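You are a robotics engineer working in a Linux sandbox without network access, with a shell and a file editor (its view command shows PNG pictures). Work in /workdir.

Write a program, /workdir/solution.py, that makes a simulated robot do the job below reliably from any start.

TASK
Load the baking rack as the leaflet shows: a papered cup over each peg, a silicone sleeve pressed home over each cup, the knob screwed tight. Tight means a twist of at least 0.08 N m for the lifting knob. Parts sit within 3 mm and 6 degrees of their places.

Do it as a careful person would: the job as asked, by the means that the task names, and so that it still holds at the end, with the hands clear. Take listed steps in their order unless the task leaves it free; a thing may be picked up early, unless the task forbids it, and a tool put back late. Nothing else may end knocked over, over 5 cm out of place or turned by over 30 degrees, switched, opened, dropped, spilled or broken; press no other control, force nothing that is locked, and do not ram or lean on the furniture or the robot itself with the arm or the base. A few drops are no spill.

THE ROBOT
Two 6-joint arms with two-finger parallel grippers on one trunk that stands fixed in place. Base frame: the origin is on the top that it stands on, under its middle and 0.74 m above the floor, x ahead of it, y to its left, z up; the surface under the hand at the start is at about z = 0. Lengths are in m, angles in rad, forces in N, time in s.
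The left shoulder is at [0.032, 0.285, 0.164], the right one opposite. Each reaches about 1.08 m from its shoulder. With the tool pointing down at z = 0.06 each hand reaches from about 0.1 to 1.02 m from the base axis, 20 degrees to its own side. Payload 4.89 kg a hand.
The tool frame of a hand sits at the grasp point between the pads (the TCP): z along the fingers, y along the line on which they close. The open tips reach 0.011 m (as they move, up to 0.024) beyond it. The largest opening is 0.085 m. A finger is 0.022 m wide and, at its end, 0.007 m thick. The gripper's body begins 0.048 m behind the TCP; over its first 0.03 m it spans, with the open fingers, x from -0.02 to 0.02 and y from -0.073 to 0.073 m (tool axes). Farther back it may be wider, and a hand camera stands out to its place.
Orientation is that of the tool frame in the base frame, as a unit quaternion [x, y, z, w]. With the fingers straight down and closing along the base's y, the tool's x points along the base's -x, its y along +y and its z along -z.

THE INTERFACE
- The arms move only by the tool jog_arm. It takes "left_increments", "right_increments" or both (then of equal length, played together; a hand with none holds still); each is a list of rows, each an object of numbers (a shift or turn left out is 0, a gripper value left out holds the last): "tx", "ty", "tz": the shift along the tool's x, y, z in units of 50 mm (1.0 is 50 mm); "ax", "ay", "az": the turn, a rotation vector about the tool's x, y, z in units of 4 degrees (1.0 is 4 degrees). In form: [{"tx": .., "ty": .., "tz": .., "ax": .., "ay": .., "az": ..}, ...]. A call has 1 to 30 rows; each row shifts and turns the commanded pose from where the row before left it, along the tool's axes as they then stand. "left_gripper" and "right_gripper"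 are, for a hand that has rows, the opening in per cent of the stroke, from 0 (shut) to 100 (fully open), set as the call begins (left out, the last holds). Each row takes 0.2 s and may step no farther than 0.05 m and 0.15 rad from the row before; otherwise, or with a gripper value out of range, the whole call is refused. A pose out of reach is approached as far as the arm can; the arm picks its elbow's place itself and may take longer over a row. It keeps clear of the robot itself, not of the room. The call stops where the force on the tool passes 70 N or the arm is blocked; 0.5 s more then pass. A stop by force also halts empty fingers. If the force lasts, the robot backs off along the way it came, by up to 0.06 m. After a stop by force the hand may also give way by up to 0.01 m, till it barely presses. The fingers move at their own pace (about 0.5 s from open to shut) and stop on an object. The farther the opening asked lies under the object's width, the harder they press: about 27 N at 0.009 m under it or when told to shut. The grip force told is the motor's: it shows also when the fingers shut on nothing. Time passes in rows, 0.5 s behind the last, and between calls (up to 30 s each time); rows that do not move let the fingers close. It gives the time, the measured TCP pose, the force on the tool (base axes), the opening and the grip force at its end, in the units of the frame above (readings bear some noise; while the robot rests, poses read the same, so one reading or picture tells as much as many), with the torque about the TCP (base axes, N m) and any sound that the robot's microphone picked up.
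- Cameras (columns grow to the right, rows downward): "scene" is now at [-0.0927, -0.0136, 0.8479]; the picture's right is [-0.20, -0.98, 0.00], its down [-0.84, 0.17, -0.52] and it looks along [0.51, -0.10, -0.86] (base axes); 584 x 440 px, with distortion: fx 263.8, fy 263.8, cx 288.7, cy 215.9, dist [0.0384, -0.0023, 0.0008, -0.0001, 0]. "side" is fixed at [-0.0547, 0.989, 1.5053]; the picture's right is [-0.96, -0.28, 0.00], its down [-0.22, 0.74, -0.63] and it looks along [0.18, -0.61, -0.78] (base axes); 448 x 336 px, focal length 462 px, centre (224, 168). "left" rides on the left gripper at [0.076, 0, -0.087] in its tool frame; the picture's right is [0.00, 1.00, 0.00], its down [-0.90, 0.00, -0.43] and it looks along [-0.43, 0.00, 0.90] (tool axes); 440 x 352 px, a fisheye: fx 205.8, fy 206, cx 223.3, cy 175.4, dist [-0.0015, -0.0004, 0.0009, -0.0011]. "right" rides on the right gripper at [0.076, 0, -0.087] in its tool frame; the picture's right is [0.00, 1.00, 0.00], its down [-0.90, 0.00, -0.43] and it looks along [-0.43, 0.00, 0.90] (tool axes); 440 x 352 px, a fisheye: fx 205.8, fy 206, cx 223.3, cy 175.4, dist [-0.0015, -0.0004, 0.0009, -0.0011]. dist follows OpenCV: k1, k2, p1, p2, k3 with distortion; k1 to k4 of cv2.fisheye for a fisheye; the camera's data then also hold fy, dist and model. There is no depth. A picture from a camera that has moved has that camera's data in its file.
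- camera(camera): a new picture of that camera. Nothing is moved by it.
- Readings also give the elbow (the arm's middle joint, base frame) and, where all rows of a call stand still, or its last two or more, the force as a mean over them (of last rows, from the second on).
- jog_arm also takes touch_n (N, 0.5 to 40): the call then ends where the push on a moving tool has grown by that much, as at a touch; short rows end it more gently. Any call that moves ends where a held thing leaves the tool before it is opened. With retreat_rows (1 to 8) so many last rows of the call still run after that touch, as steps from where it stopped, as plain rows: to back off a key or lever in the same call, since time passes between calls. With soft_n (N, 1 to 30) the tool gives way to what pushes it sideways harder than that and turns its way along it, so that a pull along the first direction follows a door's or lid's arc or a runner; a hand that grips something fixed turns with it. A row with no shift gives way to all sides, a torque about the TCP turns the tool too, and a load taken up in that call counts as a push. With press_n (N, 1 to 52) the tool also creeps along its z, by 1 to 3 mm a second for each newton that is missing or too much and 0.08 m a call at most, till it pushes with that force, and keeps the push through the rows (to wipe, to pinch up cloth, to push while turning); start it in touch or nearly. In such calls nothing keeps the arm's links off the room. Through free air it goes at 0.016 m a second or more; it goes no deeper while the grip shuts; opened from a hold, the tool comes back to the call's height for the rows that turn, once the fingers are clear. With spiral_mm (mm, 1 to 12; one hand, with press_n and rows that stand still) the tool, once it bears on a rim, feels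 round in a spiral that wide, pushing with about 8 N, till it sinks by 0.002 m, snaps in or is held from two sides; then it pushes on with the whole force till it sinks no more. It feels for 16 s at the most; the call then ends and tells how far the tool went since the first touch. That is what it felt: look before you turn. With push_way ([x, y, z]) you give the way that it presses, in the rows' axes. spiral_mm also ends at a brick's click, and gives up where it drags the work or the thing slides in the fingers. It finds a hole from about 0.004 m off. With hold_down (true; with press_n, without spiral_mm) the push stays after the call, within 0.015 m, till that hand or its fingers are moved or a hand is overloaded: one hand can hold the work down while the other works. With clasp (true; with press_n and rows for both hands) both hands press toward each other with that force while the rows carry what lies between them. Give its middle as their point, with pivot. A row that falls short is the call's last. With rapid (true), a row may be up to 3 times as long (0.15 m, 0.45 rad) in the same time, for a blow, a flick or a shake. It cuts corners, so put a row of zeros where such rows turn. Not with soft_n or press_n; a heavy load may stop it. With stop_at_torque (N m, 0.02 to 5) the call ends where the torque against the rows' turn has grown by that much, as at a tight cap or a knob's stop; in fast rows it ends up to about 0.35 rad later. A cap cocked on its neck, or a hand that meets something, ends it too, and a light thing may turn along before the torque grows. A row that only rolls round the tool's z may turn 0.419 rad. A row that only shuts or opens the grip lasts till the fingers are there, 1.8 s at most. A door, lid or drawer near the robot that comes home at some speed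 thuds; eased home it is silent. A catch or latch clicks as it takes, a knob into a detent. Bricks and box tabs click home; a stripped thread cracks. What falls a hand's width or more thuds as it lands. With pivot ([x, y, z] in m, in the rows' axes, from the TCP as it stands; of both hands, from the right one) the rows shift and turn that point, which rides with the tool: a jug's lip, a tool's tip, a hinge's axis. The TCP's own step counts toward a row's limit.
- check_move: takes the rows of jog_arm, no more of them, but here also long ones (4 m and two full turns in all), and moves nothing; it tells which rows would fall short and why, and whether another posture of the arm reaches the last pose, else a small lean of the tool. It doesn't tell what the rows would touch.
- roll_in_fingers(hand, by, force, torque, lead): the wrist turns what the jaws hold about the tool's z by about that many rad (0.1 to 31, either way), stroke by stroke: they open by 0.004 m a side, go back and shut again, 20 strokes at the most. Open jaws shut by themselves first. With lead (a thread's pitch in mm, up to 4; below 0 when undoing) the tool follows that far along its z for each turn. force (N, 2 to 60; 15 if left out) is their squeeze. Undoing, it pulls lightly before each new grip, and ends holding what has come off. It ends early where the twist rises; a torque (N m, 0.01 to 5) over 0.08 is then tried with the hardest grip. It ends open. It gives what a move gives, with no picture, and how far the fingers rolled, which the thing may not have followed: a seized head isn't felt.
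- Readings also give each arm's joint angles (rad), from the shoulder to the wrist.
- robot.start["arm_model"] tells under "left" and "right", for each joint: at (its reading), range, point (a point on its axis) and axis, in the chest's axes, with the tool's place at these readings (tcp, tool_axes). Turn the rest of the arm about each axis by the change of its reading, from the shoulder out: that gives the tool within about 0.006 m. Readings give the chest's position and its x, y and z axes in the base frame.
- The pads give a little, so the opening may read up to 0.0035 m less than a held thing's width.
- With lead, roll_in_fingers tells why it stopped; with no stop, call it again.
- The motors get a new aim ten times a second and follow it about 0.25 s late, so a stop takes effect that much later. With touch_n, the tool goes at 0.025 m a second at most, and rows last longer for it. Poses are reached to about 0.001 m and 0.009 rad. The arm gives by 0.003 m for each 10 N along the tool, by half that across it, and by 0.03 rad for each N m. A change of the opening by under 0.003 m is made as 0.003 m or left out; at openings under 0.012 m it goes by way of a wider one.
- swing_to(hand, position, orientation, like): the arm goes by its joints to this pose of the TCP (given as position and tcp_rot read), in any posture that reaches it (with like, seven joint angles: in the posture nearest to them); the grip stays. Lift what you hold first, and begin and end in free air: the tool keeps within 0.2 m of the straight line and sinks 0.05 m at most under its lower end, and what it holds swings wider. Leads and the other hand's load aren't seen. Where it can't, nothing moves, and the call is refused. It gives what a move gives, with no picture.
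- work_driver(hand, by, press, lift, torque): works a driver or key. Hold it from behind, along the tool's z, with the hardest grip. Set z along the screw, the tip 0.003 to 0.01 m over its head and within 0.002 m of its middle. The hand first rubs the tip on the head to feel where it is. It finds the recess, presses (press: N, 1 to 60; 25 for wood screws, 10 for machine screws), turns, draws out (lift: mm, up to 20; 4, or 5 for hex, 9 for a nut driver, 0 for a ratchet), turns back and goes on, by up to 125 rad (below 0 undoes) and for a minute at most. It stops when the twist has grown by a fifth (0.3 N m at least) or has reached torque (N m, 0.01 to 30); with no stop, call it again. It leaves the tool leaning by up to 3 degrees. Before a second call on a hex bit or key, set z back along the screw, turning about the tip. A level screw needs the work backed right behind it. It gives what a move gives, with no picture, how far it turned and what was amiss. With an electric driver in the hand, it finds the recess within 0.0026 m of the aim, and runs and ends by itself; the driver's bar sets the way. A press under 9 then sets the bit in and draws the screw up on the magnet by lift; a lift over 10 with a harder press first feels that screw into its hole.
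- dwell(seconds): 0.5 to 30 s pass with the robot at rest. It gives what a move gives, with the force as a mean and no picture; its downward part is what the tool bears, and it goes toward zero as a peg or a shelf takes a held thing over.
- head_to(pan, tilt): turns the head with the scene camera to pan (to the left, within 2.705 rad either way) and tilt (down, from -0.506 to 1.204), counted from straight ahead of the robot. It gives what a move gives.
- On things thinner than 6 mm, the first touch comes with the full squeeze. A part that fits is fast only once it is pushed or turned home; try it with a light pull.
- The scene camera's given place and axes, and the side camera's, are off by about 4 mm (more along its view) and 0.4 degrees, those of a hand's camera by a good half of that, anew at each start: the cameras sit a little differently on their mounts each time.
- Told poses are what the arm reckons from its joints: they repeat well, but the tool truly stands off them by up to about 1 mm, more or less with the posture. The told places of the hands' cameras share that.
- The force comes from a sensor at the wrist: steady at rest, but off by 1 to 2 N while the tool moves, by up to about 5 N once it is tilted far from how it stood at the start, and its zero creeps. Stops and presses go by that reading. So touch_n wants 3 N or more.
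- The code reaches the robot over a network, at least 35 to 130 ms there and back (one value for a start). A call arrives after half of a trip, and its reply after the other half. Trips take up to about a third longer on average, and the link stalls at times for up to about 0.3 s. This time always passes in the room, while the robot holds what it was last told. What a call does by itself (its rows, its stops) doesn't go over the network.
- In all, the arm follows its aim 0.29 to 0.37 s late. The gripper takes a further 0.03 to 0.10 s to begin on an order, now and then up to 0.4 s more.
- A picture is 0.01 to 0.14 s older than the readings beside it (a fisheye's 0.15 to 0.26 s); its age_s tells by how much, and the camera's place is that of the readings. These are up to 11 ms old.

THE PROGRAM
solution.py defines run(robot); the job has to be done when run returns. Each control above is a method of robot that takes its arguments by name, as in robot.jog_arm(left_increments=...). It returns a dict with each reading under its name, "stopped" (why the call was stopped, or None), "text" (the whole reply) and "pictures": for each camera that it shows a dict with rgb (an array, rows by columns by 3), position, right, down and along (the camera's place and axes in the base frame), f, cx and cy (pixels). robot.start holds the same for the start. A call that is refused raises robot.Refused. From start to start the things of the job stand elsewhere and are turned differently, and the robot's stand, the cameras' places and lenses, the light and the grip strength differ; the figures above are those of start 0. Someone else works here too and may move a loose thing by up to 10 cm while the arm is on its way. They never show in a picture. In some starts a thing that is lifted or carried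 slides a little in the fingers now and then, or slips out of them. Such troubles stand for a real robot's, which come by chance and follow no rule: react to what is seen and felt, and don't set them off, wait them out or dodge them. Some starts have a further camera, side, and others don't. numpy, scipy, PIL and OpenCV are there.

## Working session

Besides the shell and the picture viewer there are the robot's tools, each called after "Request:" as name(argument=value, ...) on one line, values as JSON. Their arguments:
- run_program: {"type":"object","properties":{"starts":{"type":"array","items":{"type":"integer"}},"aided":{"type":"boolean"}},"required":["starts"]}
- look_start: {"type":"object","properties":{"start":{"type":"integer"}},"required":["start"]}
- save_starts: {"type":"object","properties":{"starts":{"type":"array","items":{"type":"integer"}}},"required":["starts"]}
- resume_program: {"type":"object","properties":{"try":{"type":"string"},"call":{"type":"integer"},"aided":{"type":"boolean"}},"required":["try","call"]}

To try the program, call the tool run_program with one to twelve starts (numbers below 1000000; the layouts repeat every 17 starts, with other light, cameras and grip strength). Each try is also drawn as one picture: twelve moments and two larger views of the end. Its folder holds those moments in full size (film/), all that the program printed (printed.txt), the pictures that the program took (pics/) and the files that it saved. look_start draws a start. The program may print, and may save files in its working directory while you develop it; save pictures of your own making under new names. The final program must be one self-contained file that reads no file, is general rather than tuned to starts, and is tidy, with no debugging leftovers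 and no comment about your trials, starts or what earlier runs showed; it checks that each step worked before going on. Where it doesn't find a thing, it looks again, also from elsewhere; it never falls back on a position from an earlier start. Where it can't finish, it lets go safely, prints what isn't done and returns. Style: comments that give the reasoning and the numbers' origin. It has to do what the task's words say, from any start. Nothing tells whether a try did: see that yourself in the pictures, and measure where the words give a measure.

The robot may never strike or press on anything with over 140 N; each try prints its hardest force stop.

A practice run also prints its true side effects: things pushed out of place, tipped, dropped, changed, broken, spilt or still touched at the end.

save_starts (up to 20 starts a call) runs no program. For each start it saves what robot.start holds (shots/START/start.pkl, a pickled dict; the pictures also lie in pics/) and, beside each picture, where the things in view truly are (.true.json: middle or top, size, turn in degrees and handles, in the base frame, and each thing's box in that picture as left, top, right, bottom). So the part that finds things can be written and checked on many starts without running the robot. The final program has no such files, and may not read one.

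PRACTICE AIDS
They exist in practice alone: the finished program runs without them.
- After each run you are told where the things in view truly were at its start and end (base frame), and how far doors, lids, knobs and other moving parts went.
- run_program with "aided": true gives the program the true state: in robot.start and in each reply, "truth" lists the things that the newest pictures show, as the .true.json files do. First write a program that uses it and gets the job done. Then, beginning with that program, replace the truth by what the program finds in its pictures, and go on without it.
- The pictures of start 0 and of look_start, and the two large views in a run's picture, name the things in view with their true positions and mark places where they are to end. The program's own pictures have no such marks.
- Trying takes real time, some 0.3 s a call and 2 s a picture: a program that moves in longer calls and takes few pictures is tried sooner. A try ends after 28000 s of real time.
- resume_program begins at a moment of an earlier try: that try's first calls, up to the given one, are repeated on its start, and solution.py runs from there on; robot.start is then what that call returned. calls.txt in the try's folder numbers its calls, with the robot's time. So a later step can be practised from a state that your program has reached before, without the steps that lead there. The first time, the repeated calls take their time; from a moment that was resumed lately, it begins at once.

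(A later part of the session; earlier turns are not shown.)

```bash
cd /workdir && cat src/30_arm.py src/50_motion.py
```

```text
# ------------------------------------------------------------------ the arms

HANDS = ("left", "right")
OTHER = {"left": "right", "right": "left"}
STROKE = 0.085  # largest opening

# From robot.start["arm_model"], for the right arm; the left one is its mirror image.
SHOULDER = np.array([0.06, -0.42, 0.164])
UPPER_ARM, FOREARM, WRIST_OFFSET, WRIST_LINK, HAND_LENGTH = 0.425, 0.392, 0.134, 0.100, 0.242
MIRROR = {"right": np.ones(3), "left": np.array([1.0, -1.0, 1.0])}
# The joints' ranges less a margin (the fixed third joint left out). The wrist's bend is
# also kept 0.35 rad from straight, where the arm is singular.
JOINT_LOW = np.array([-2.8, -1.55, 0.25, -1.05, 0.35, -2.9])
JOINT_HIGH = np.array([2.8, 1.85, 2.78, 4.65, 2.79, 2.9])
HAND_CAMERA = np.array([0.076, 0.0, -0.087])  # in the tool frame


def fingertip(opening):
    """How far the tips reach beyond the TCP: they ride on 57.5 mm links, 0.011 m when open."""
    return np.sqrt(0.0575**2 - (opening / 2 - 0.0055) ** 2) - 0.033


def arm_plane(heading):
    c, s, zero = np.cos(heading), np.sin(heading), np.zeros_like(heading)
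    return np.stack([c, s, zero], -1), np.stack([-s, c, zero], -1)


def joints_for(hand, poses):
    """Joint angles, elbow up, for the pose(s), and whether they are within reach."""
    tcp, x, z = (poses[..., :3, k] * MIRROR[hand] for k in (3, 0, 2))
    wrist = tcp - HAND_LENGTH * z - SHOULDER
    radius = np.maximum(np.hypot(wrist[..., 0], wrist[..., 1]), 1e-6)
    heading = np.arctan2(wrist[..., 1], wrist[..., 0]) - np.arcsin(np.minimum(WRIST_OFFSET / radius, 1))
    ahead, inward = arm_plane(heading)
    link = unit(np.cross(z, inward))
    out, high = dot(wrist - WRIST_LINK * link, ahead), (wrist - WRIST_LINK * link)[..., 2]
    cos_elbow = (out**2 + high**2 - UPPER_ARM**2 - FOREARM**2) / (2 * UPPER_ARM * FOREARM)
    elbow = np.arccos(np.clip(cos_elbow, -1, 1))
    shoulder = np.arctan2(out, high) - np.arctan2(FOREARM * np.sin(elbow), UPPER_ARM + FOREARM * np.cos(elbow))
    pitch = shoulder + elbow - np.arctan2(-link[..., 2], dot(link, ahead))
    bend = np.arccos(np.clip(dot(z, inward), -1, 1))
    roll = np.arctan2(dot(np.cross(-link, x), z), dot(-link, x))
    q = np.stack([heading, shoulder, elbow, pitch, bend, roll], -1)
    return q, (radius > WRIST_OFFSET + 0.015) & np.all((q > JOINT_LOW) & (q < JOINT_HIGH), -1)


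def skeleton(hand, q):
    """The tool pose(s) for joint angles, and balls (middles, radii) that fill the arm's links."""
    ahead, inward = arm_plane(q[..., 0])
    shoulder, elbow, pitch, bend, roll = (q[..., k, None] for k in range(1, 6))
    root = SHOULDER + 0 * ahead
    knee = root + UPPER_ARM * (ahead * np.sin(shoulder) + UP * np.cos(shoulder))
    end = knee + FOREARM * (ahead * np.sin(shoulder + elbow) + UP * np.cos(shoulder + elbow))
    link = ahead * np.cos(shoulder + elbow - pitch) - UP * np.sin(shoulder + elbow - pitch)
    z = inward * np.cos(bend) + np.cross(inward, link) * np.sin(bend)
    x = -link * np.cos(roll) - np.cross(z, link) * np.sin(roll)
    wrist = end + WRIST_OFFSET * inward + WRIST_LINK * link
    side = WRIST_OFFSET * inward
    links = [  # from, to, balls, radius: the housings and tubes as the cameras show them
        (root - 0.13 * UP, root + 0.02 * UP, 4, 0.07),
        (root + 0.04 * inward, root + 0.158 * inward, 4, 0.06),
        (root + side, knee + side, 9, 0.052),
        (knee + 0.03 * inward, knee + 0.147 * inward, 3, 0.057),
        (knee, end, 9, 0.042),
        (end - 0.013 * inward, end + side, 4, 0.042),
        (end + side + 0.04 * link, wrist + 0.01 * link, 2, 0.042),
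        (wrist - 0.02 * z, wrist + 0.07 * z, 3, 0.042),
    ]
    middles = np.stack([a + t * (b - a) for a, b, n, _ in links for t in np.linspace(0, 1, n)], -2)
    radii = np.concatenate([np.full(n, r) for _, _, n, r in links])
    x, z, tcp = (v * MIRROR[hand] for v in (x, z, wrist + HAND_LENGTH * z))
    return pose(tcp, np.stack([x, np.cross(z, x), z], -1)), middles * MIRROR[hand], radii


TRUNK_BALLS = 17  # of skeleton(): base, shoulder and upper arm, which the same arm's hand can meet
WRIST_BALLS = 9  # of skeleton(): the last ones, from the forearm's end on


def gripper_balls(opening):
    """Balls (middles in the tool frame, radii) that fill the gripper and its camera."""
    half, tip = opening / 2, fingertip(opening)
    balls = [(0, 0, -0.135, 0.040), (0, 0, -0.105, 0.040), (0.045, 0, -0.11, 0.020), (0.080, 0, -0.10, 0.024)]
    for s in (-1, 1):
        balls += [(0, s * 0.018, -0.068, 0.022),
                  (0, s * (0.052 + 0.15 * half), tip - 0.090, 0.015),
                  (0, s * (0.034 + 0.55 * half), tip - 0.069, 0.017),
                  (0, s * (half + 0.016), tip - 0.047, 0.016)]
        for x in (-1, 1):
            balls += [(x * 0.005, s * (half + 0.006), tip - 0.022, 0.007),
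                      (x * 0.008, s * (half + 0.0035), tip - 0.003, 0.0037)]
    balls = np.array(balls)
    return balls[:, :3], balls[:, 3]


# The head's stand: a foot under the robot's middle and a pole that leans back to the scene camera.
STAND = (np.linspace([0.025, 0.0, 0.03], [-0.10, 0.0, 0.80], 16), np.linspace(0.06, 0.035, 16))


def robot_balls(hand, q, opening):
    """All balls of one arm with its gripper, for one posture."""
    tool, middles, radii = skeleton(hand, q)
    fingers, finger_radii = gripper_balls(opening)
    return np.vstack([middles, carry(tool, fingers)]), np.r_[radii, finger_radii]


def ball_distance(middles, radii, others, other_radii):
    """Least distance between two sets of balls."""
    squared = (dot(middles, middles)[..., :, None] + dot(others, others)[..., None, :]
               - 2 * middles @ np.swapaxes(others, -1, -2))
    return (np.sqrt(np.maximum(squared, 0)) - radii[:, None] - other_radii).min((-1, -2))


def robot_shapes(hands):
    """Sets of balls whose hulls hide the robot in a picture; hands gives each hand's pose and opening."""
    shapes = [(STAND[0][k:k + 2], STAND[1][k:k + 2]) for k in range(len(STAND[1]) - 1)]
    for hand, (tool, opening) in hands.items():
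        _, middles, radii = skeleton(hand, joints_for(hand, tool)[0])
        shapes += [(middles[k:k + 1], 1.2 * radii[k:k + 1]) for k in range(len(radii))]
        middles, radii = gripper_balls(opening)
        groups = [np.r_[0, 1, 4, 12], np.r_[4:8], np.r_[7:12], np.r_[12:16], np.r_[15:20]]  # body, then links and tip of each finger
        shapes += [(carry(tool, middles[group]), 1.15 * radii[group]) for group in groups]
    return shapes


# ------------------------------------------------------------------ moving

class Trouble(Exception):
    """A step did not work; the message says what was seen or felt."""


ROW_STEP, ROW_TURN = 0.035, 0.14  # a row's largest step here; the robot allows 0.05 m and 0.15 rad
ROBOT_MARGIN = 0.022  # the robot stops itself at about 0.018 m between the balls of skeleton()
GROUND_BONUS = 0.003  # the ground's height is known that much better than where things stand
FREE_AIR = 0.012  # clearance wanted on the way, beyond the margins
PARK = {"left": pose([0.56, 0.33, 0.35]), "right": pose([0.56, -0.30, 0.35])}


def rows_along(path):
    """The rows of jog_arm (in 50 mm and 4 degrees) that lead from each pose to the next."""
    steps = np.linalg.inv(path[:-1]) @ path[1:]
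    values = np.c_[steps[:, :3, 3] / 0.05, Rotation.from_matrix(steps[:, :3, :3]).as_rotvec() / np.radians(4)]
    return [dict(zip(("tx", "ty", "tz", "ax", "ay", "az"), map(float, row))) for row in values]


class Arms:
    """Moves the arms clear of the scene and of each other."""

    def __init__(self, robot, scene):
        self.robot, self.scene = robot, scene
        self.state = dict(robot.start)
        self.held = dict.fromkeys(HANDS)  # the part in each hand, in the tool's frame
        self.heard = ""
        self.shunned = {hand: [] for hand in HANDS}  # poses that the arm did not get to

    def tool(self, hand):
        return pose(self.state[hand + "_position"], Rotation.from_quat(self.state[hand + "_tcp_rot"]).as_matrix())

    def opening(self, hand):
        return self.state[hand + "_opening"]

    def balls(self, hand, at=None):
        return robot_balls(hand, joints_for(hand, self.tool(hand) if at is None else at)[0], self.opening(hand))

    def clearance(self, hand, poses, opening, but=None, held=None, other_at=None):
        """Room to spare (m, below 0 for none) at each pose, with the other hand where it is or at other_at."""
        q, reached = joints_for(hand, poses)
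        out = np.full(len(poses), -1.0)
        if not reached.any():
            return out
        tool, arm, arm_radii = skeleton(hand, q[reached])
        local, gripper_radii = gripper_balls(opening)
        gripper = carry(tool, local)
        outer, radii = np.concatenate([arm[:, TRUNK_BALLS:], gripper], 1), np.r_[arm_radii[TRUNK_BALLS:], gripper_radii]
        front = slice(-WRIST_BALLS - len(local), None)
        padded = 1.2 * radii  # the larger a ball, the rougher it is as a model
        other, other_radii = self.balls(OTHER[hand], other_at)
        room = [(np.minimum(self.scene.ground_distance(outer) + GROUND_BONUS, self.scene.thing_distance(outer, but)) - padded).min(1),
                ball_distance(outer[:, front], radii[front], arm[:, :TRUNK_BALLS], arm_radii[:TRUNK_BALLS]) - ROBOT_MARGIN,
                ball_distance(outer, radii, np.vstack([other, STAND[0]]), np.r_[other_radii, STAND[1]]) - ROBOT_MARGIN]
        if held is not None:
            rims = np.array(held.kind.rims)
            middles = carry(tool, held.foot + rims[:, :1] * held.axis)
            room.append((self.scene.thing_distance(middles, but) - rims[:, 1]).min(1))
            room.append((self.scene.ground_distance(middles) - rims[:, 1]).min(1))
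        out[reached] = np.min(room, axis=0)
        for shunned in self.shunned[hand]:
            near = np.linalg.norm(poses[:, :3, 3] - shunned[:3, 3], axis=1) < 0.03
            out[near & (np.abs(poses[:, :3, :3] - shunned[:3, :3]).max((1, 2)) < 0.3)] = -1.0
        return out

    def route(self, hand, start, goal, opening, other_at=None):
        """The lowest clear way: up, across by the joints, down. None if there is none."""
        def room(poses):
            return self.clearance(hand, poses, opening, held=self.held[hand], other_at=other_at)

        def swing(a, b):
            (qa, qb), _ = joints_for(hand, np.array([a, b]))
            fine = skeleton(hand, np.linspace(qa, qb, 200))[0]
            distance = np.linalg.norm(np.diff(fine[:, :3, 3], axis=0), axis=1)
            angle = Rotation.from_matrix(np.swapaxes(fine[:-1, :3, :3], 1, 2) @ fine[1:, :3, :3]).magnitude()
            effort = np.r_[0, np.cumsum(np.maximum(distance / ROW_STEP, angle / ROW_TURN))]
            t = np.interp(np.linspace(0, effort[-1], int(effort[-1]) + 2), effort, np.linspace(0, 1, 200))
            return skeleton(hand, qa + t[:, None] * (qb - qa))[0]

        wanted = min(FREE_AIR, room(np.array([start, goal])).min() - 0.002)
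        hub = pose([0.36, 0.15 if hand == "left" else -0.15, 0.28])
        for by_hub in (False, True):
            for height in (0.0, 0.12, 0.16, 0.20, 0.25, 0.30, 0.36):
                up, over = (shifted(end, max(0.0, height - end[2, 3]) * UP) for end in (start, goal))
                stops = [up, hub, over] if by_hub else [up, over]
                legs = [line(start, up, ROW_STEP)] + [swing(a, b) for a, b in zip(stops, stops[1:])]
                legs = [leg[1:] for leg in legs + [line(over, goal, ROW_STEP)] if max(gap(leg[0], leg[-1])) > 1e-4]
                path = np.concatenate([start[None]] + legs + [goal[None]] * (not legs))
                if room(path).min() >= max(wanted, -0.1):
                    return path
        return None

    def jog(self, hand, rows, opening=None, **options):
        """One call of jog_arm; gives why it stopped, or None."""
        options[hand + "_increments"] = rows
        if opening is not None:
            options[hand + "_gripper"] = float(np.clip(100 * opening / STROKE, 0, 100))
        reply = self.robot.jog_arm(**options)
        self.state.update(reply)
        self.heard += " " + str(reply.get("heard", ""))
        if self.held[hand] is not None and "left the tool" in (reply["stopped"] or ""):
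            name, self.held[hand] = self.held[hand].kind.name, None
            raise Trouble(f"the {name} slipped out of the {hand} hand")
        return reply["stopped"]

    def follow(self, hand, path, opening=None, **options):
        rows = rows_along(path)
        for first in range(0, len(rows), 30):
            stopped = self.jog(hand, rows[first:first + 30], opening, **options)
            if stopped:
                return stopped
        return None

    def grip(self, hand, opening):
        self.jog(hand, [{}], opening)

    def rest(self, seconds=0.5):
        self.state.update(self.robot.dwell(seconds=seconds))

    def straight(self, hand, goal, opening=None, step=0.02, **options):
        return self.follow(hand, line(self.tool(hand), goal, step, ROW_TURN), opening, **options)

    def check_arrival(self, hand, goal, stopped):
        distance, angle = gap(self.tool(hand), goal)
        if distance > 0.006 or angle > 0.04:
            self.shunned[hand].append(goal)
            raise Trouble(f"the {hand} hand ended {1000 * distance:.0f} mm from its goal ({stopped})")

    def travel(self, hand, goal, opening=None):
        """Takes a hand to a pose through free air, having parked the other one."""
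        other = OTHER[hand]
        if goal is not PARK[hand] and gap(self.tool(other), PARK[other])[0] > 0.01:
            self.travel(other, PARK[other])
        path = self.route(hand, self.tool(hand), goal, max(self.opening(hand), opening or 0))
        if path is None:
            self.shunned[hand].append(goal)
            raise Trouble(f"no clear way for the {hand} hand")
        self.check_arrival(hand, goal, self.follow(hand, path, opening))
```

```bash
cd /workdir && cat src/60_plan.py
```

```text
# ------------------------------------------------------------------ choosing how to take a part

@dataclass(eq=False)
class Grip:
    kind: Kind
    tool: np.ndarray  # the tool's pose in the part's frame
    width: float  # about what the opening reads when it holds
    opening: float  # to come in and go out with
    fits: bool  # whether the part can go on the rack in this grip

    @property
    def held(self):
        return Part(self.kind, np.zeros(3), UP).moved(np.linalg.inv(self.tool))

    @property
    def pitch(self):
        return angle_between(self.tool[:3, 2], -UP)


def round_grips(kind, height, width, opening, depths, fitting):
    """Grips round a part: for each pitch (degrees from its top) the fingertips go that deep
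    past the point of its axis at this height. Those up to the fitting pitch will do for the rack."""
    return [Grip(kind, backed(pose(height * UP, turn(Y, np.radians(side * pitch)) @ DOWN), fingertip(width) - depth), width, opening, pitch <= fitting)
            for pitch, depth in depths for side in ((1, -1) if pitch else (1,))]


def wall_grip(side):
    """One finger in the sleeve, the pads parallel to its wall and 14 mm down it."""
    tips = pose([0, side * 0.0191, SLEEVE.height - 0.014], turn(X, side * np.radians(5.6)) @ DOWN)
    return Grip(SLEEVE, backed(tips, fingertip(0.006)), 0.006, 0.028, True)


# The best come first. A sleeve squashes when gripped round, so it is only put upright that way. The
# knob goes on its thread only straight from standing flat, and is gripped so that the pads' corners clear the ground.
CONE_DEPTHS = [(pitch, 0.007) for pitch in (0, 15, 30, 45, 55, 75, 96, 115, 135)]
GRIPS = {
    CUP: round_grips(CUP, 0.032, 0.039, 0.062, CONE_DEPTHS, 55),
    SLEEVE: [wall_grip(1), wall_grip(-1)] + round_grips(SLEEVE, 0.030, 0.022, 0.070, CONE_DEPTHS, -1),
    KNOB: round_grips(KNOB, 0.0095, 0.032, 0.050, [(0, 0.005), (0, 0.002), (15, 0.003), (30, 0.002), (45, 0), (90, 0.005), (135, 0.001)], 0),
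}
SLEEVE_PRESS = round_grips(SLEEVE, 0.035, 0.044, 0.060, [(0, 0.0)], 0)[0]  # with a cup inside, a sleeve does not squash
ON_SIDE = {CUP: np.radians(96.5), SLEEVE: np.radians(96), KNOB: np.radians(90)}  # a lying part's tilt
MOST_LEAN = np.radians(56)  # of the tool; lower down, the gripper's body meets the ground
STAND_OFF = 0.075  # from the last look to the grip, along the tool
TURNS = flat_frame(0.0, 0.0, np.radians(np.arange(0, 360, 15)))


@dataclass(eq=False)
class Plan:
    hand: str
    grip: Grip
    pick: np.ndarray  # the tool's poses
    place: np.ndarray
    seat: int | None  # which of rack_parts() the part goes over; None for a spot on the board


def aligned(tool, held, goal):
    """The tool's pose, turned as little as can be from this one, that puts the held part at the goal."""
    axis = tool[:3, :3] @ held.axis
    axes = turn(unit(np.cross(axis, goal.axis)), angle_between(axis, goal.axis)) @ tool[:3, :3]
    return pose(goal.foot - axes @ held.foot, axes)


class Planner:
    """Parts are round, so the hand's turn about a part is free both where it takes it and where it puts it."""

    def __init__(self, arms, scene):
        self.arms, self.scene = arms, scene
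        self.need = 0.004  # clearance asked for

    def ranked(self, hand, poses, stages, but):
        """The poses whose stages, each (poses, opening), are all clear, with their costs, the cheapest first.
        Cheap is: upright, jaws level, with room to spare, and near the arm's present posture."""
        lean = angle_between(poses[:, :3, 2], -UP)
        room = np.where(lean < MOST_LEAN, 1.0, -1.0)
        for stage, opening in stages:
            left = room > self.need
            if left.any():
                room[left] = np.minimum(room[left], self.arms.clearance(hand, stage[left], opening, but, other_at=PARK[OTHER[hand]]))
        travel = np.abs(joints_for(hand, poses)[0] - joints_for(hand, self.arms.tool(hand))[0]).sum(1)
        cost = 0.5 * lean + np.abs(poses[:, 2, 1]) + 0.1 * travel - 40 * np.minimum(room, 0.025)
        return [(cost[k], poses[k]) for k in np.argsort(cost) if room[k] > self.need]

    def picks(self, hand, part, grip):
        level = unit(np.cross(UP, part.axis)) if abs(part.axis[2]) < 0.9999 else Y
        poses = pose(part.foot, np.c_[np.cross(level, part.axis), level, part.axis]) @ TURNS @ grip.tool
        stages = [(backed(poses, k * STAND_OFF / 3), grip.opening) for k in range(4)]
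        return self.ranked(hand, poses, stages + [(poses, grip.width), (shifted(poses, 0.04 * UP), grip.width)], part)

    def places(self, hand, grip, goal, rise):
        """Ways to put the part at the goal, coming down from this much higher, turned about the upright as suits."""
        middle = pose(goal.middle, np.eye(3))
        poses = middle @ TURNS @ np.linalg.inv(middle) @ aligned(pose(np.zeros(3)), grip.held, goal)
        stages = [(shifted(poses, k * rise / 2 * UP), grip.width) for k in range(3)]
        return self.ranked(hand, poses, stages + [(backed(poses, k * STAND_OFF / 2), grip.opening) for k in range(3)], goal)

    def seats(self, kind):
        """What a part of this kind can go over next, by its number in rack_parts()."""
        under = {CUP: PEG, SLEEVE: CUP, KNOB: STUD}[kind]
        return {seat: part for seat, part in enumerate(self.scene.rack_parts()) if part.kind is under}

    def to_rack(self, hand, grip, part):
        ways = []
        for seat, under in self.seats(part.kind).items():
            far = np.linalg.norm(under.foot - part.foot)
            ways += [(cost + 5 * far, place, seat) for cost, place in self.places(hand, grip, Part(part.kind, under.foot, UP), under.kind.height + 0.02)[:1]]
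        return min(ways, key=lambda way: way[0], default=None)

    def free_spots(self, near):
        """A few roomy spots on the board, well apart, those near this part and the rack first."""
        x, y = np.meshgrid(np.arange(-0.08, 0.081, 0.02), np.arange(-0.28, 0.281, 0.02))
        spots = carry(self.scene.board, np.c_[x.ravel(), y.ravel(), np.full(x.size, 0.02)])
        room = self.scene.thing_distance(spots, near)
        cost = np.linalg.norm(spots - near.middle, axis=1) + np.linalg.norm(spots - self.scene.rack[:3, 3], axis=1) - 6 * np.minimum(room, 0.07)
        chosen = []
        for k in np.argsort(cost):
            if room[k] > 0.04 and all(np.linalg.norm(spots[k] - spot) > 0.05 for spot in chosen):
                chosen.append(spots[k])
        return chosen[:8]

    def to_board(self, hand, grip, part, tilt):
        """A way to set the part down at this tilt such that a better grip is to be had there."""
        ahead = np.copysign(np.sin(tilt), (DOWN @ grip.held.axis)[0])
        axis = np.array([ahead, 0.0, np.cos(tilt)])
        better = [g for g in GRIPS[part.kind] if (g.pitch < np.radians(46) if tilt else g.fits and g.pitch < 0.2)]
        others = [other for other in self.scene.loose if other is not part]
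        loose, self.scene.loose = self.scene.loose, others
        try:
            for spot in self.free_spots(part):
                goal = Part.about(part.kind, self.scene.resting(part.kind, axis, spot), axis)
                for cost, place in self.places(hand, grip, goal, 0.04)[:None if tilt else 1]:
                    if any(self.picks(hand, grip.held.moved(place), g) for g in better):
                        return cost, place, None
        finally:
            self.scene.loose = loose
        return None

    def plan(self, part):
        """Straight to the rack if that can be done, else upright on the board, else on its side there."""
        direct = [grip for grip in GRIPS[part.kind] if grip.fits and not (part.kind is KNOB and part.tilt > 1e-3)]
        choices = [(grip, None) for grip in direct]
        choices += [(grip, 0.0) for grip in GRIPS[part.kind] if grip.pitch < MOST_LEAN]
        choices += [(grip, ON_SIDE[part.kind]) for grip in GRIPS[part.kind] if grip.pitch > MOST_LEAN]
        for self.need in (0.004, 0.0):
            # Grips that differ only in the side from which they come are weighed against each other.
            for _, group in itertools.groupby(choices, lambda choice: (round(choice[0].tool[2, 3], 4), choice[1])):
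                plans = []
                for (grip, tilt), hand in itertools.product(group, HANDS):
                    for cost, pick in self.picks(hand, part, grip)[:1]:
                        way = self.to_rack(hand, grip, part) if tilt is None else self.to_board(hand, grip, part, tilt)
                        reach = np.linalg.norm(SHOULDER * MIRROR[hand] - part.middle)
                        plans += [(cost + way[0] + 2 * reach, Plan(hand, grip, pick, *way[1:]))] if way else []
                if plans:
                    return min(plans, key=lambda plan: plan[0])[1]
        raise Trouble(f"no way to take the {part.kind.name} at {np.round(part.middle[:2], 2)}")

    def viewpoint(self, hand, target, opening, unlike):
        """A pose from which the hand camera sees the target closely, and from another side than these poses do."""
        axes = np.concatenate([TURNS[::2, :3, :3] @ turn(Y, pitch) @ DOWN for pitch in (0.0, -0.3, 0.4)])
        poses = np.concatenate([backed(pose(target, axes), distance) for distance in (0.10, 0.15)])
        sight = unit(carry(poses, HAND_CAMERA[None])[:, 0] - target)
        apart = np.min([angle_between(sight, unit(carry(other, HAND_CAMERA[None])[0] - target)) for other in unlike], axis=0)
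        room = self.arms.clearance(hand, poses, opening, other_at=PARK[OTHER[hand]])
        travel = np.abs(joints_for(hand, poses)[0] - joints_for(hand, unlike[-1])[0]).sum(1)
        far = np.linalg.norm(poses[:, :3, 3] - target, axis=1)
        cost = np.where(room > 0.008, 0.2 * travel + 4 * far - 4 * np.minimum(apart, 0.6), np.inf)
        if cost.min() == np.inf:
            raise Trouble(f"the {hand} hand has no room to look at {np.round(target[:2], 2)}")
        return poses[cost.argmin()]
```

```bash
cd /workdir && cat src/70_job.py dev/log.py dev/knobtest.py
```

```text
# ------------------------------------------------------------------ the job

# Where the left hand looks over the top from (x, y, z, turn in degrees); the right one does the mirror
# image. The first two show all of it; the others are added when something has not been found.
LOOKOUTS = [(0.34, 0.33, 0.30, 0), (0.30, 0.10, 0.28, 0), (0.33, 0.16, 0.24, 150), (0.33, 0.36, 0.22, 70),
            (0.36, 0.25, 0.20, -70), (0.46, 0.38, 0.33, 0), (0.25, 0.06, 0.20, -120)]
# How a held part may have slid (m) or turned (rad), along and about the tool's axes.
IN_JAWS = np.array([0.003, 0.0003, 0.004, 0.01, 0.1, 1e-6])
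IN_PINCH = np.array([0.003, 0.002, 0.004, 0.05, 0.1, 0.05])
TOUCH = 4.0  # N; the sensor is off by 1 to 2 N on the move
TRIES = 14  # mishaps that are made good before giving up


class Job:
    def __init__(self, robot):
        self.robot, self.scene = robot, Scene()
        self.arms = Arms(robot, self.scene)
        self.planner = Planner(self.arms, self.scene)
        self.cameras = {hand: Camera() for hand in HANDS}
        self.home = [False] * 4  # for each peg, whether its sleeve has snapped home
        self.tight = False

    # ---- looking

    def look(self, hand):
        self.arms.rest()  # the picture is up to 0.26 s old, and the arm runs 0.37 s late
        picture = self.robot.camera(camera=hand)["pictures"][hand]
        return View(picture, self.cameras[hand], robot_shapes({h: (self.arms.tool(h), self.arms.opening(h)) for h in HANDS}))

    def look_round(self, hand, lookouts):
        views = []
        for x, y, z, angle in lookouts:
            side = 1 if hand == "left" else -1
            at = pose([x, side * y, z], turn(UP, side * np.radians(angle)) @ DOWN)
            if self.arms.clearance(hand, at[None], STROKE, other_at=PARK[OTHER[hand]])[0] > 0:
                self.arms.travel(hand, at, STROKE)
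                views.append(self.look(hand))
        return views

    def calibrate(self, hand, views):
        """Three close views of the rack from different sides fix how the camera sits on the hand."""
        target, seen_from = self.scene.rack[:3, 3] + 0.065 * UP, [self.arms.tool(hand)]
        for _ in range(3):
            seen_from.append(self.planner.viewpoint(hand, target, STROKE, seen_from))
            self.arms.travel(hand, seen_from[-1], STROKE)
            views.append(self.look(hand))
        if not fit_rack(views, self.scene, (5, 4, 3, 2, 1.5, 1.5), calibrate=True):
            raise Trouble("the rack was not where it had been seen")
        log("mount", hand, self.cameras[hand].mount[:3, 3], self.scene.rack[:2, 3], self.scene.found)

    def get_bearings(self):
        """Finds the board, the leaflet and the rack, calibrates the cameras and finds the parts."""
        scene, views = self.scene, {}
        for hand in sorted(HANDS, key=lambda h: -abs(self.arms.tool(h)[1, 3])):  # the outer one makes room first
            self.arms.travel(hand, PARK[hand], STROKE)
        for hand in HANDS:
            views[hand] = self.look_round(hand, LOOKOUTS[:2])
            for lookout in LOOKOUTS[2:] + [None]:
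                scene.board, scene.leaflet = find_board(views[hand]), find_leaflet(views[hand])
                if scene.board is not None and scene.leaflet is not None and find_rack(views[hand], scene):
                    break
                if lookout is None:
                    raise Trouble("the board, the leaflet or the rack is not to be seen")
                views[hand] += self.look_round(hand, [lookout])
            self.calibrate(hand, views[hand])
        views = views["left"] + views["right"]
        scene.board, scene.leaflet = (frame if better is None else better for frame, better in
                                      ((scene.board, find_board(views)), (scene.leaflet, find_leaflet(views))))
        scene.loose = find_parts(views, scene, self.missing())
        log("parts", scene.loose)

    def missing(self):
        """How many parts of each kind are not on the rack yet."""
        on_peg = self.scene.on_peg
        return {CUP: on_peg.count(PEG), SLEEVE: 4 - on_peg.count(SLEEVE), KNOB: int(self.scene.on_post is STUD)}

    def survey(self):
        """Looks over the top anew, and from further places until all the parts are found."""
        views, scene = [], self.scene
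        for lookouts in (LOOKOUTS[:2], LOOKOUTS[2:4], LOOKOUTS[4:]):
            for hand in sorted(HANDS, key=lambda h: -gap(self.arms.tool(h), PARK[h])[0]):
                views += self.look_round(hand, lookouts)
            if not fit_rack(views, scene) and not find_rack(views, scene):
                continue
            scene.loose = find_parts(views, scene, self.missing())
            log("parts", scene.loose)
            if len(scene.loose) == sum(self.missing().values()):
                return

    # ---- taking and putting

    def approach(self, part):
        """Looks at a part closely from two sides, the second time from right before the grip."""
        scene, plan, seen = self.scene, self.planner.plan(part), []
        for _ in range(4):
            hand, before = plan.hand, backed(plan.pick, STAND_OFF)
            seen = [(h, tool, view) for h, tool, view in seen if h == hand and gap(tool, before)[1] > 0.6][-1:]
            for at in ([] if seen else [self.planner.viewpoint(hand, part.middle, plan.grip.opening, [before])]) + [before]:
                self.arms.travel(hand, at, plan.grip.opening)
                seen.append((hand, at, self.look(hand)))
            views = [view for _, _, view in seen]
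            found, score = Sighting(views, scene, part.kind).best_at(part.middle)
            still_there, judged = Sighting(views[-1:], scene, part.kind).contrast(found)
            log("close", found, score, still_there, judged)
            if score < SEEN or (judged[0] > 0.3 and still_there[0] < 0.3):
                raise Trouble(f"the {part.kind.name} is not where it was seen")
            part.foot, part.axis = found.foot, found.axis
            plan = self.planner.plan(part)
            distance, angle = gap(self.arms.tool(hand), backed(plan.pick, STAND_OFF))
            if plan.hand == hand and distance < 0.04 and angle < 0.6:
                return plan
        self.arms.travel(plan.hand, backed(plan.pick, STAND_OFF), plan.grip.opening)
        return plan

    def close_on(self, hand, grip, at):
        """Goes in along the tool, feeling the way, and shuts; backs out if the part is not there as planned."""
        arms = self.arms
        arms.straight(hand, backed(at, 0.045), grip.opening)
        stopped = arms.straight(hand, at, step=0.005, touch_n=TOUCH + 1)
        try:
            if not stopped or gap(arms.tool(hand), at)[0] > 0.003:
                arms.check_arrival(hand, at, stopped)
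            arms.grip(hand, 0.0)
            log("grip", hand, grip.kind.name, np.degrees(grip.pitch), arms.opening(hand), stopped)
            if not 0.6 * grip.width < arms.opening(hand) < grip.width + (0.03 if grip.kind is SLEEVE and not grip.fits else 0.006):
                raise Trouble(f"the fingers shut to {1000 * arms.opening(hand):.0f} mm on the {grip.kind.name}")
        except Trouble:
            self.let_go(hand, grip.opening)
            raise

    def let_go(self, hand, opening):
        self.arms.held[hand] = None
        self.arms.grip(hand, opening)
        self.arms.straight(hand, backed(self.arms.tool(hand), STAND_OFF))

    def hover(self, hand, grip, place, seat):
        """Holds the part over its goal and looks how it lies in the fingers now, and where the rack is.
        Gives the tool's pose for putting it there."""
        arms, scene = self.arms, self.scene
        under = None if seat is None else scene.rack_parts()[seat]
        goal, rise = arms.held[hand].moved(place), 0.04 if under is None else under.kind.height + 0.02
        arms.travel(hand, shifted(place, rise * UP))
        view, tool = self.look(hand), arms.tool(hand)
        part = arms.held[hand].moved(tool)
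        if not (grip.kind is SLEEVE and not grip.fits):  # squashed, a sleeve has no shape to go by
            motion, found = fit([view], edges_of([part]), pose(part.middle, tool[:3, :3]), IN_PINCH if grip.kind is SLEEVE else IN_JAWS, (8, 6, 4, 3, 2, 2))
            log("held", found, (part.moved(motion).foot - part.foot) @ tool[:3, :3], np.degrees(angle_between(part.moved(motion).axis, part.axis)), arms.opening(hand))
            part = part.moved(motion) if found > 0.4 else part
            arms.held[hand] = part.moved(np.linalg.inv(tool))
        if under is not None:
            seen = fit_rack([view], scene, hidden_by=[part])
            log("rack", scene.rack[:2, 3], np.degrees(np.arctan2(scene.rack[1, 0], scene.rack[0, 0])), scene.found)
            goal = Part(grip.kind, scene.rack_parts()[seat].foot, UP)
        place = aligned(tool, arms.held[hand], goal)
        arms.straight(hand, shifted(place, rise * UP))
        return place

    def lower(self, hand, place, beyond=0.005):
        """Lowers the tool until it feels a touch; gives how far over the pose that was, or None for no touch."""
        arms = self.arms
        stopped = None
        if arms.tool(hand)[2, 3] > place[2, 3] + 0.012:
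            stopped = arms.straight(hand, shifted(place, 0.008 * UP), step=0.004, touch_n=TOUCH)
        stopped = stopped or arms.straight(hand, shifted(place, -beyond * UP), step=0.0012, touch_n=TOUCH)
        over = arms.tool(hand)[2, 3] - place[2, 3]
        log("lower", over, bool(stopped), arms.state[hand + "_contact_force"])
        return over if stopped else None

    def set_down(self, hand, grip, place):
        place = self.hover(hand, grip, place, None)
        self.lower(hand, place, beyond=0.008)
        part = self.arms.held[hand].moved(self.arms.tool(hand))
        self.let_go(hand, grip.opening)
        self.scene.loose.append(part)

    def move_part(self, part):
        """Takes a loose part and puts it on the rack, or where it can be taken better."""
        plan, arms = self.approach(part), self.arms
        hand, grip = plan.hand, plan.grip
        log("plan", hand, np.degrees(grip.pitch), plan.seat)
        self.close_on(hand, grip, plan.pick)
        self.scene.loose.remove(part)
        arms.held[hand] = grip.held
        try:
            arms.straight(hand, shifted(plan.pick, 0.04 * UP), step=0.01)
            if plan.seat is None:
                self.set_down(hand, grip, plan.place)
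            else:
                {CUP: self.fit_cup, SLEEVE: self.fit_sleeve, KNOB: self.fit_knob}[part.kind](plan)
        except Trouble:
            self.put_aside(hand, grip)
            raise

    def put_aside(self, hand, grip):
        """Sets down on the board what a hand still holds."""
        if self.arms.held[hand] is not None:
            part = self.arms.held[hand].moved(self.arms.tool(hand))
            way = self.planner.to_board(hand, grip, part, 0.0 if grip.pitch < MOST_LEAN else ON_SIDE[part.kind])
            if way:
                self.set_down(hand, grip, way[1])

    # ---- the leaflet's steps

    def fit_cup(self, plan):
        hand = plan.hand
        place = self.hover(hand, plan.grip, plan.place, plan.seat)
        over = self.lower(hand, place)
        if over is not None and over > 0.012:  # lower than that, the peg is well inside and guides it home
            self.arms.straight(hand, shifted(place, 0.05 * UP))
            raise Trouble(f"the cup stuck {1000 * over:.0f} mm over its seat")
        self.let_go(hand, plan.grip.opening)
        self.scene.on_peg[plan.seat] = CUP

    def fit_sleeve(self, plan):
        hand = plan.hand
        place = self.hover(hand, plan.grip, plan.place, plan.seat)
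        over = self.lower(hand, shifted(place, 0.018 * UP))  # the finger in the sleeve meets the cup's top
        if over is None or over > 0.012:
            self.arms.straight(hand, shifted(place, 0.075 * UP))
            raise Trouble("the sleeve did not go over the cup as it should")
        self.arms.heard = ""
        self.let_go(hand, 0.018)
        self.scene.on_peg[plan.seat] = SLEEVE

    def press_sleeve(self, seat):
        arms, sleeve = self.arms, self.scene.rack_parts()[seat]
        ways = [(cost + (hand != self.busy_hand()), hand, at) for hand in HANDS for cost, at in self.planner.picks(hand, sleeve, SLEEVE_PRESS)[:1]]
        if not ways:
            raise Trouble("no room to press a sleeve home")
        _, hand, at = min(ways, key=lambda way: way[0])
        arms.travel(hand, backed(at, STAND_OFF), SLEEVE_PRESS.opening)
        view = self.look(hand)
        fit_rack([view], self.scene)
        log("rack", self.scene.rack[:2, 3], self.scene.found, Sighting([view], self.scene, SLEEVE).refined(sleeve))
        at = shifted(at, self.scene.rack_parts()[seat].foot - sleeve.foot)
        self.close_on(hand, SLEEVE_PRESS, at)
        for force in (22, 32):  # it goes home at 12 to 18 N
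            if "snap" not in arms.heard:
                arms.jog(hand, [{}] * 8, press_n=force)
                log("press", force, arms.heard, arms.tool(hand)[2, 3] - at[2, 3])
        self.home[seat] = "snap" in arms.heard
        arms.heard = ""
        self.let_go(hand, SLEEVE_PRESS.opening)
        if not self.home[seat]:
            raise Trouble("a sleeve did not snap home")

    def busy_hand(self):
        return max(HANDS, key=lambda hand: gap(self.arms.tool(hand), PARK[hand])[0])

    def fit_knob(self, plan):
        hand, arms = plan.hand, self.arms
        place = self.hover(hand, plan.grip, plan.place, plan.seat)
        knob_test(self, plan, place)

    # ---- all of it

    def undone(self):
        on_peg = self.scene.on_peg
        steps = [(on_peg.count(PEG), "cups not on their pegs"), (self.home.count(False), "sleeves not pressed home"), (not self.tight, "knob not tight")]
        return [f"{count:d} {what}" for count, what in steps if count]

    def next_step(self):
        scene = self.scene
        for seat in range(4):
            if scene.on_peg[seat] is SLEEVE and not self.home[seat]:
                return self.press_sleeve(seat)
        kind = next(kind for kind, count in self.missing().items() if count)
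        parts = [part for part in scene.loose if part.kind is kind]
        if not parts:
            raise Trouble(f"no loose {kind.name} is to be seen")
        # Upright ones near the rack go first, which makes room for the awkward ones.
        self.move_part(min(parts, key=lambda part: np.linalg.norm(part.middle - scene.rack[:3, 3]) + part.tilt))

    def work(self):
        self.get_bearings()
        mishaps = 0
        while self.undone():
            try:
                self.next_step()
            except Trouble as trouble:
                print(f"Looking again: {trouble}.")
                mishaps += 1
                if mishaps > TRIES:
                    raise
                self.survey()


def run(robot):
    job = Job(robot)
    try:
        job.work()
    except Trouble as trouble:
        print(f"Giving up: {trouble}.")
    for hand in HANDS:
        job.arms.travel(hand, PARK[hand], STROKE)
    print("Not done: " + ", ".join(job.undone()) + "." if job.undone() else "The rack is loaded.")


# ---- development only
import pickle, time
_J = {}
def _fmt(a):
    if isinstance(a, Part): return f"<{a.kind.name} {np.round(a.middle*1000).astype(int).tolist()} {np.degrees(a.tilt):.0f}d {getattr(a,'score',0):.2f}>"
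    if isinstance(a, (list, tuple)): return "[" + " ".join(map(_fmt, a)) + "]"
    if isinstance(a, np.ndarray): return "[" + " ".join(f"{v:.4g}" for v in np.round(a.ravel(), 4)) + "]"
    if isinstance(a, (float, np.floating)): return f"{round(float(a),4):.4g}"
    return str(a)[:70]
def log(*a):
    j = _J.get('job')
    with open('log.txt', 'a') as f: print(f"{j.arms.state['time']:.0f}s c{_J['calls']} p{len(_J['shots'])}", *map(_fmt, a), file=f)
class _Spy:
    def __init__(s, r): s._r = r
    def __getattr__(s, n):
        v = getattr(s._r, n)
        if not callable(v) or n == 'Refused': return v
        def f(**k):
            _J['calls'] += 1; r = v(**k)
            if n == 'camera':
                j = _J['job']; sc = j.scene; h = k['camera']
                _J['shots'].append(dict(cam=h, pic=r['pictures'][h], truth=r.get('truth'), state={a: b for a, b in j.arms.state.items() if a not in ('pictures', 'text', 'truth', 'arm_model')},
                    mount=j.cameras[h].mount, hue=j.cameras[h].board_hue, board=sc.board, leaflet=sc.leaflet, rack=sc.rack, on_peg=[x.name for x in sc.on_peg], on_post=sc.on_post.name,
                    loose=[(p.kind.name, p.foot, p.axis) for p in sc.loose], held=j.arms.held[h] and (j.arms.held[h].kind.name, j.arms.held[h].foot, j.arms.held[h].axis)))
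                _J['truth'] = r.get('truth')
            return r
        return f
_run, _init, _print = run, Job.__init__, print
def _init2(s, robot): _init(s, robot); _J['job'] = s
Job.__init__ = _init2
def print(*a, **k):
    if 'file' not in k: log('!!', *[x[i:i+70] for x in map(str,a) for i in range(0,len(x),70)])
    _print(*a, **k)
def run(robot):
    _J.update(calls=0, shots=[])
    try: _run(_Spy(robot))
    finally: pickle.dump(_J['shots'], open('shots.pkl', 'wb'))

def knob_test(job, plan, place):
    hand, arms = plan.hand, job.arms
    for d in ((0,0),(1,0),(2,0),(3,0),(4,0),(0,2),(0,-2),(-2,0),(0,0)):
        p = shifted(place, np.r_[d,0]/1000)
        arms.straight(hand, shifted(p, 0.016*UP)); log('offset', d)
        job.lower(hand, shifted(p, 0.006*UP))
        arms.straight(hand, shifted(arms.tool(hand), 0.009*UP))
        v = job.look(hand); fit_rack([v], job.scene, hidden_by=[arms.held[hand].moved(arms.tool(hand))]); log('rack', job.scene.rack[:2,3], job.scene.found,[t['centre'] for t in _J['truth'] or [] if t['name'].endswith(('rack','knob'))])
        place = aligned(arms.tool(hand), arms.held[hand], Part(KNOB, job.scene.rack_parts()[4].foot, UP))
    job.lower(hand, shifted(place, 0.006*UP))
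    raise SystemExit
```

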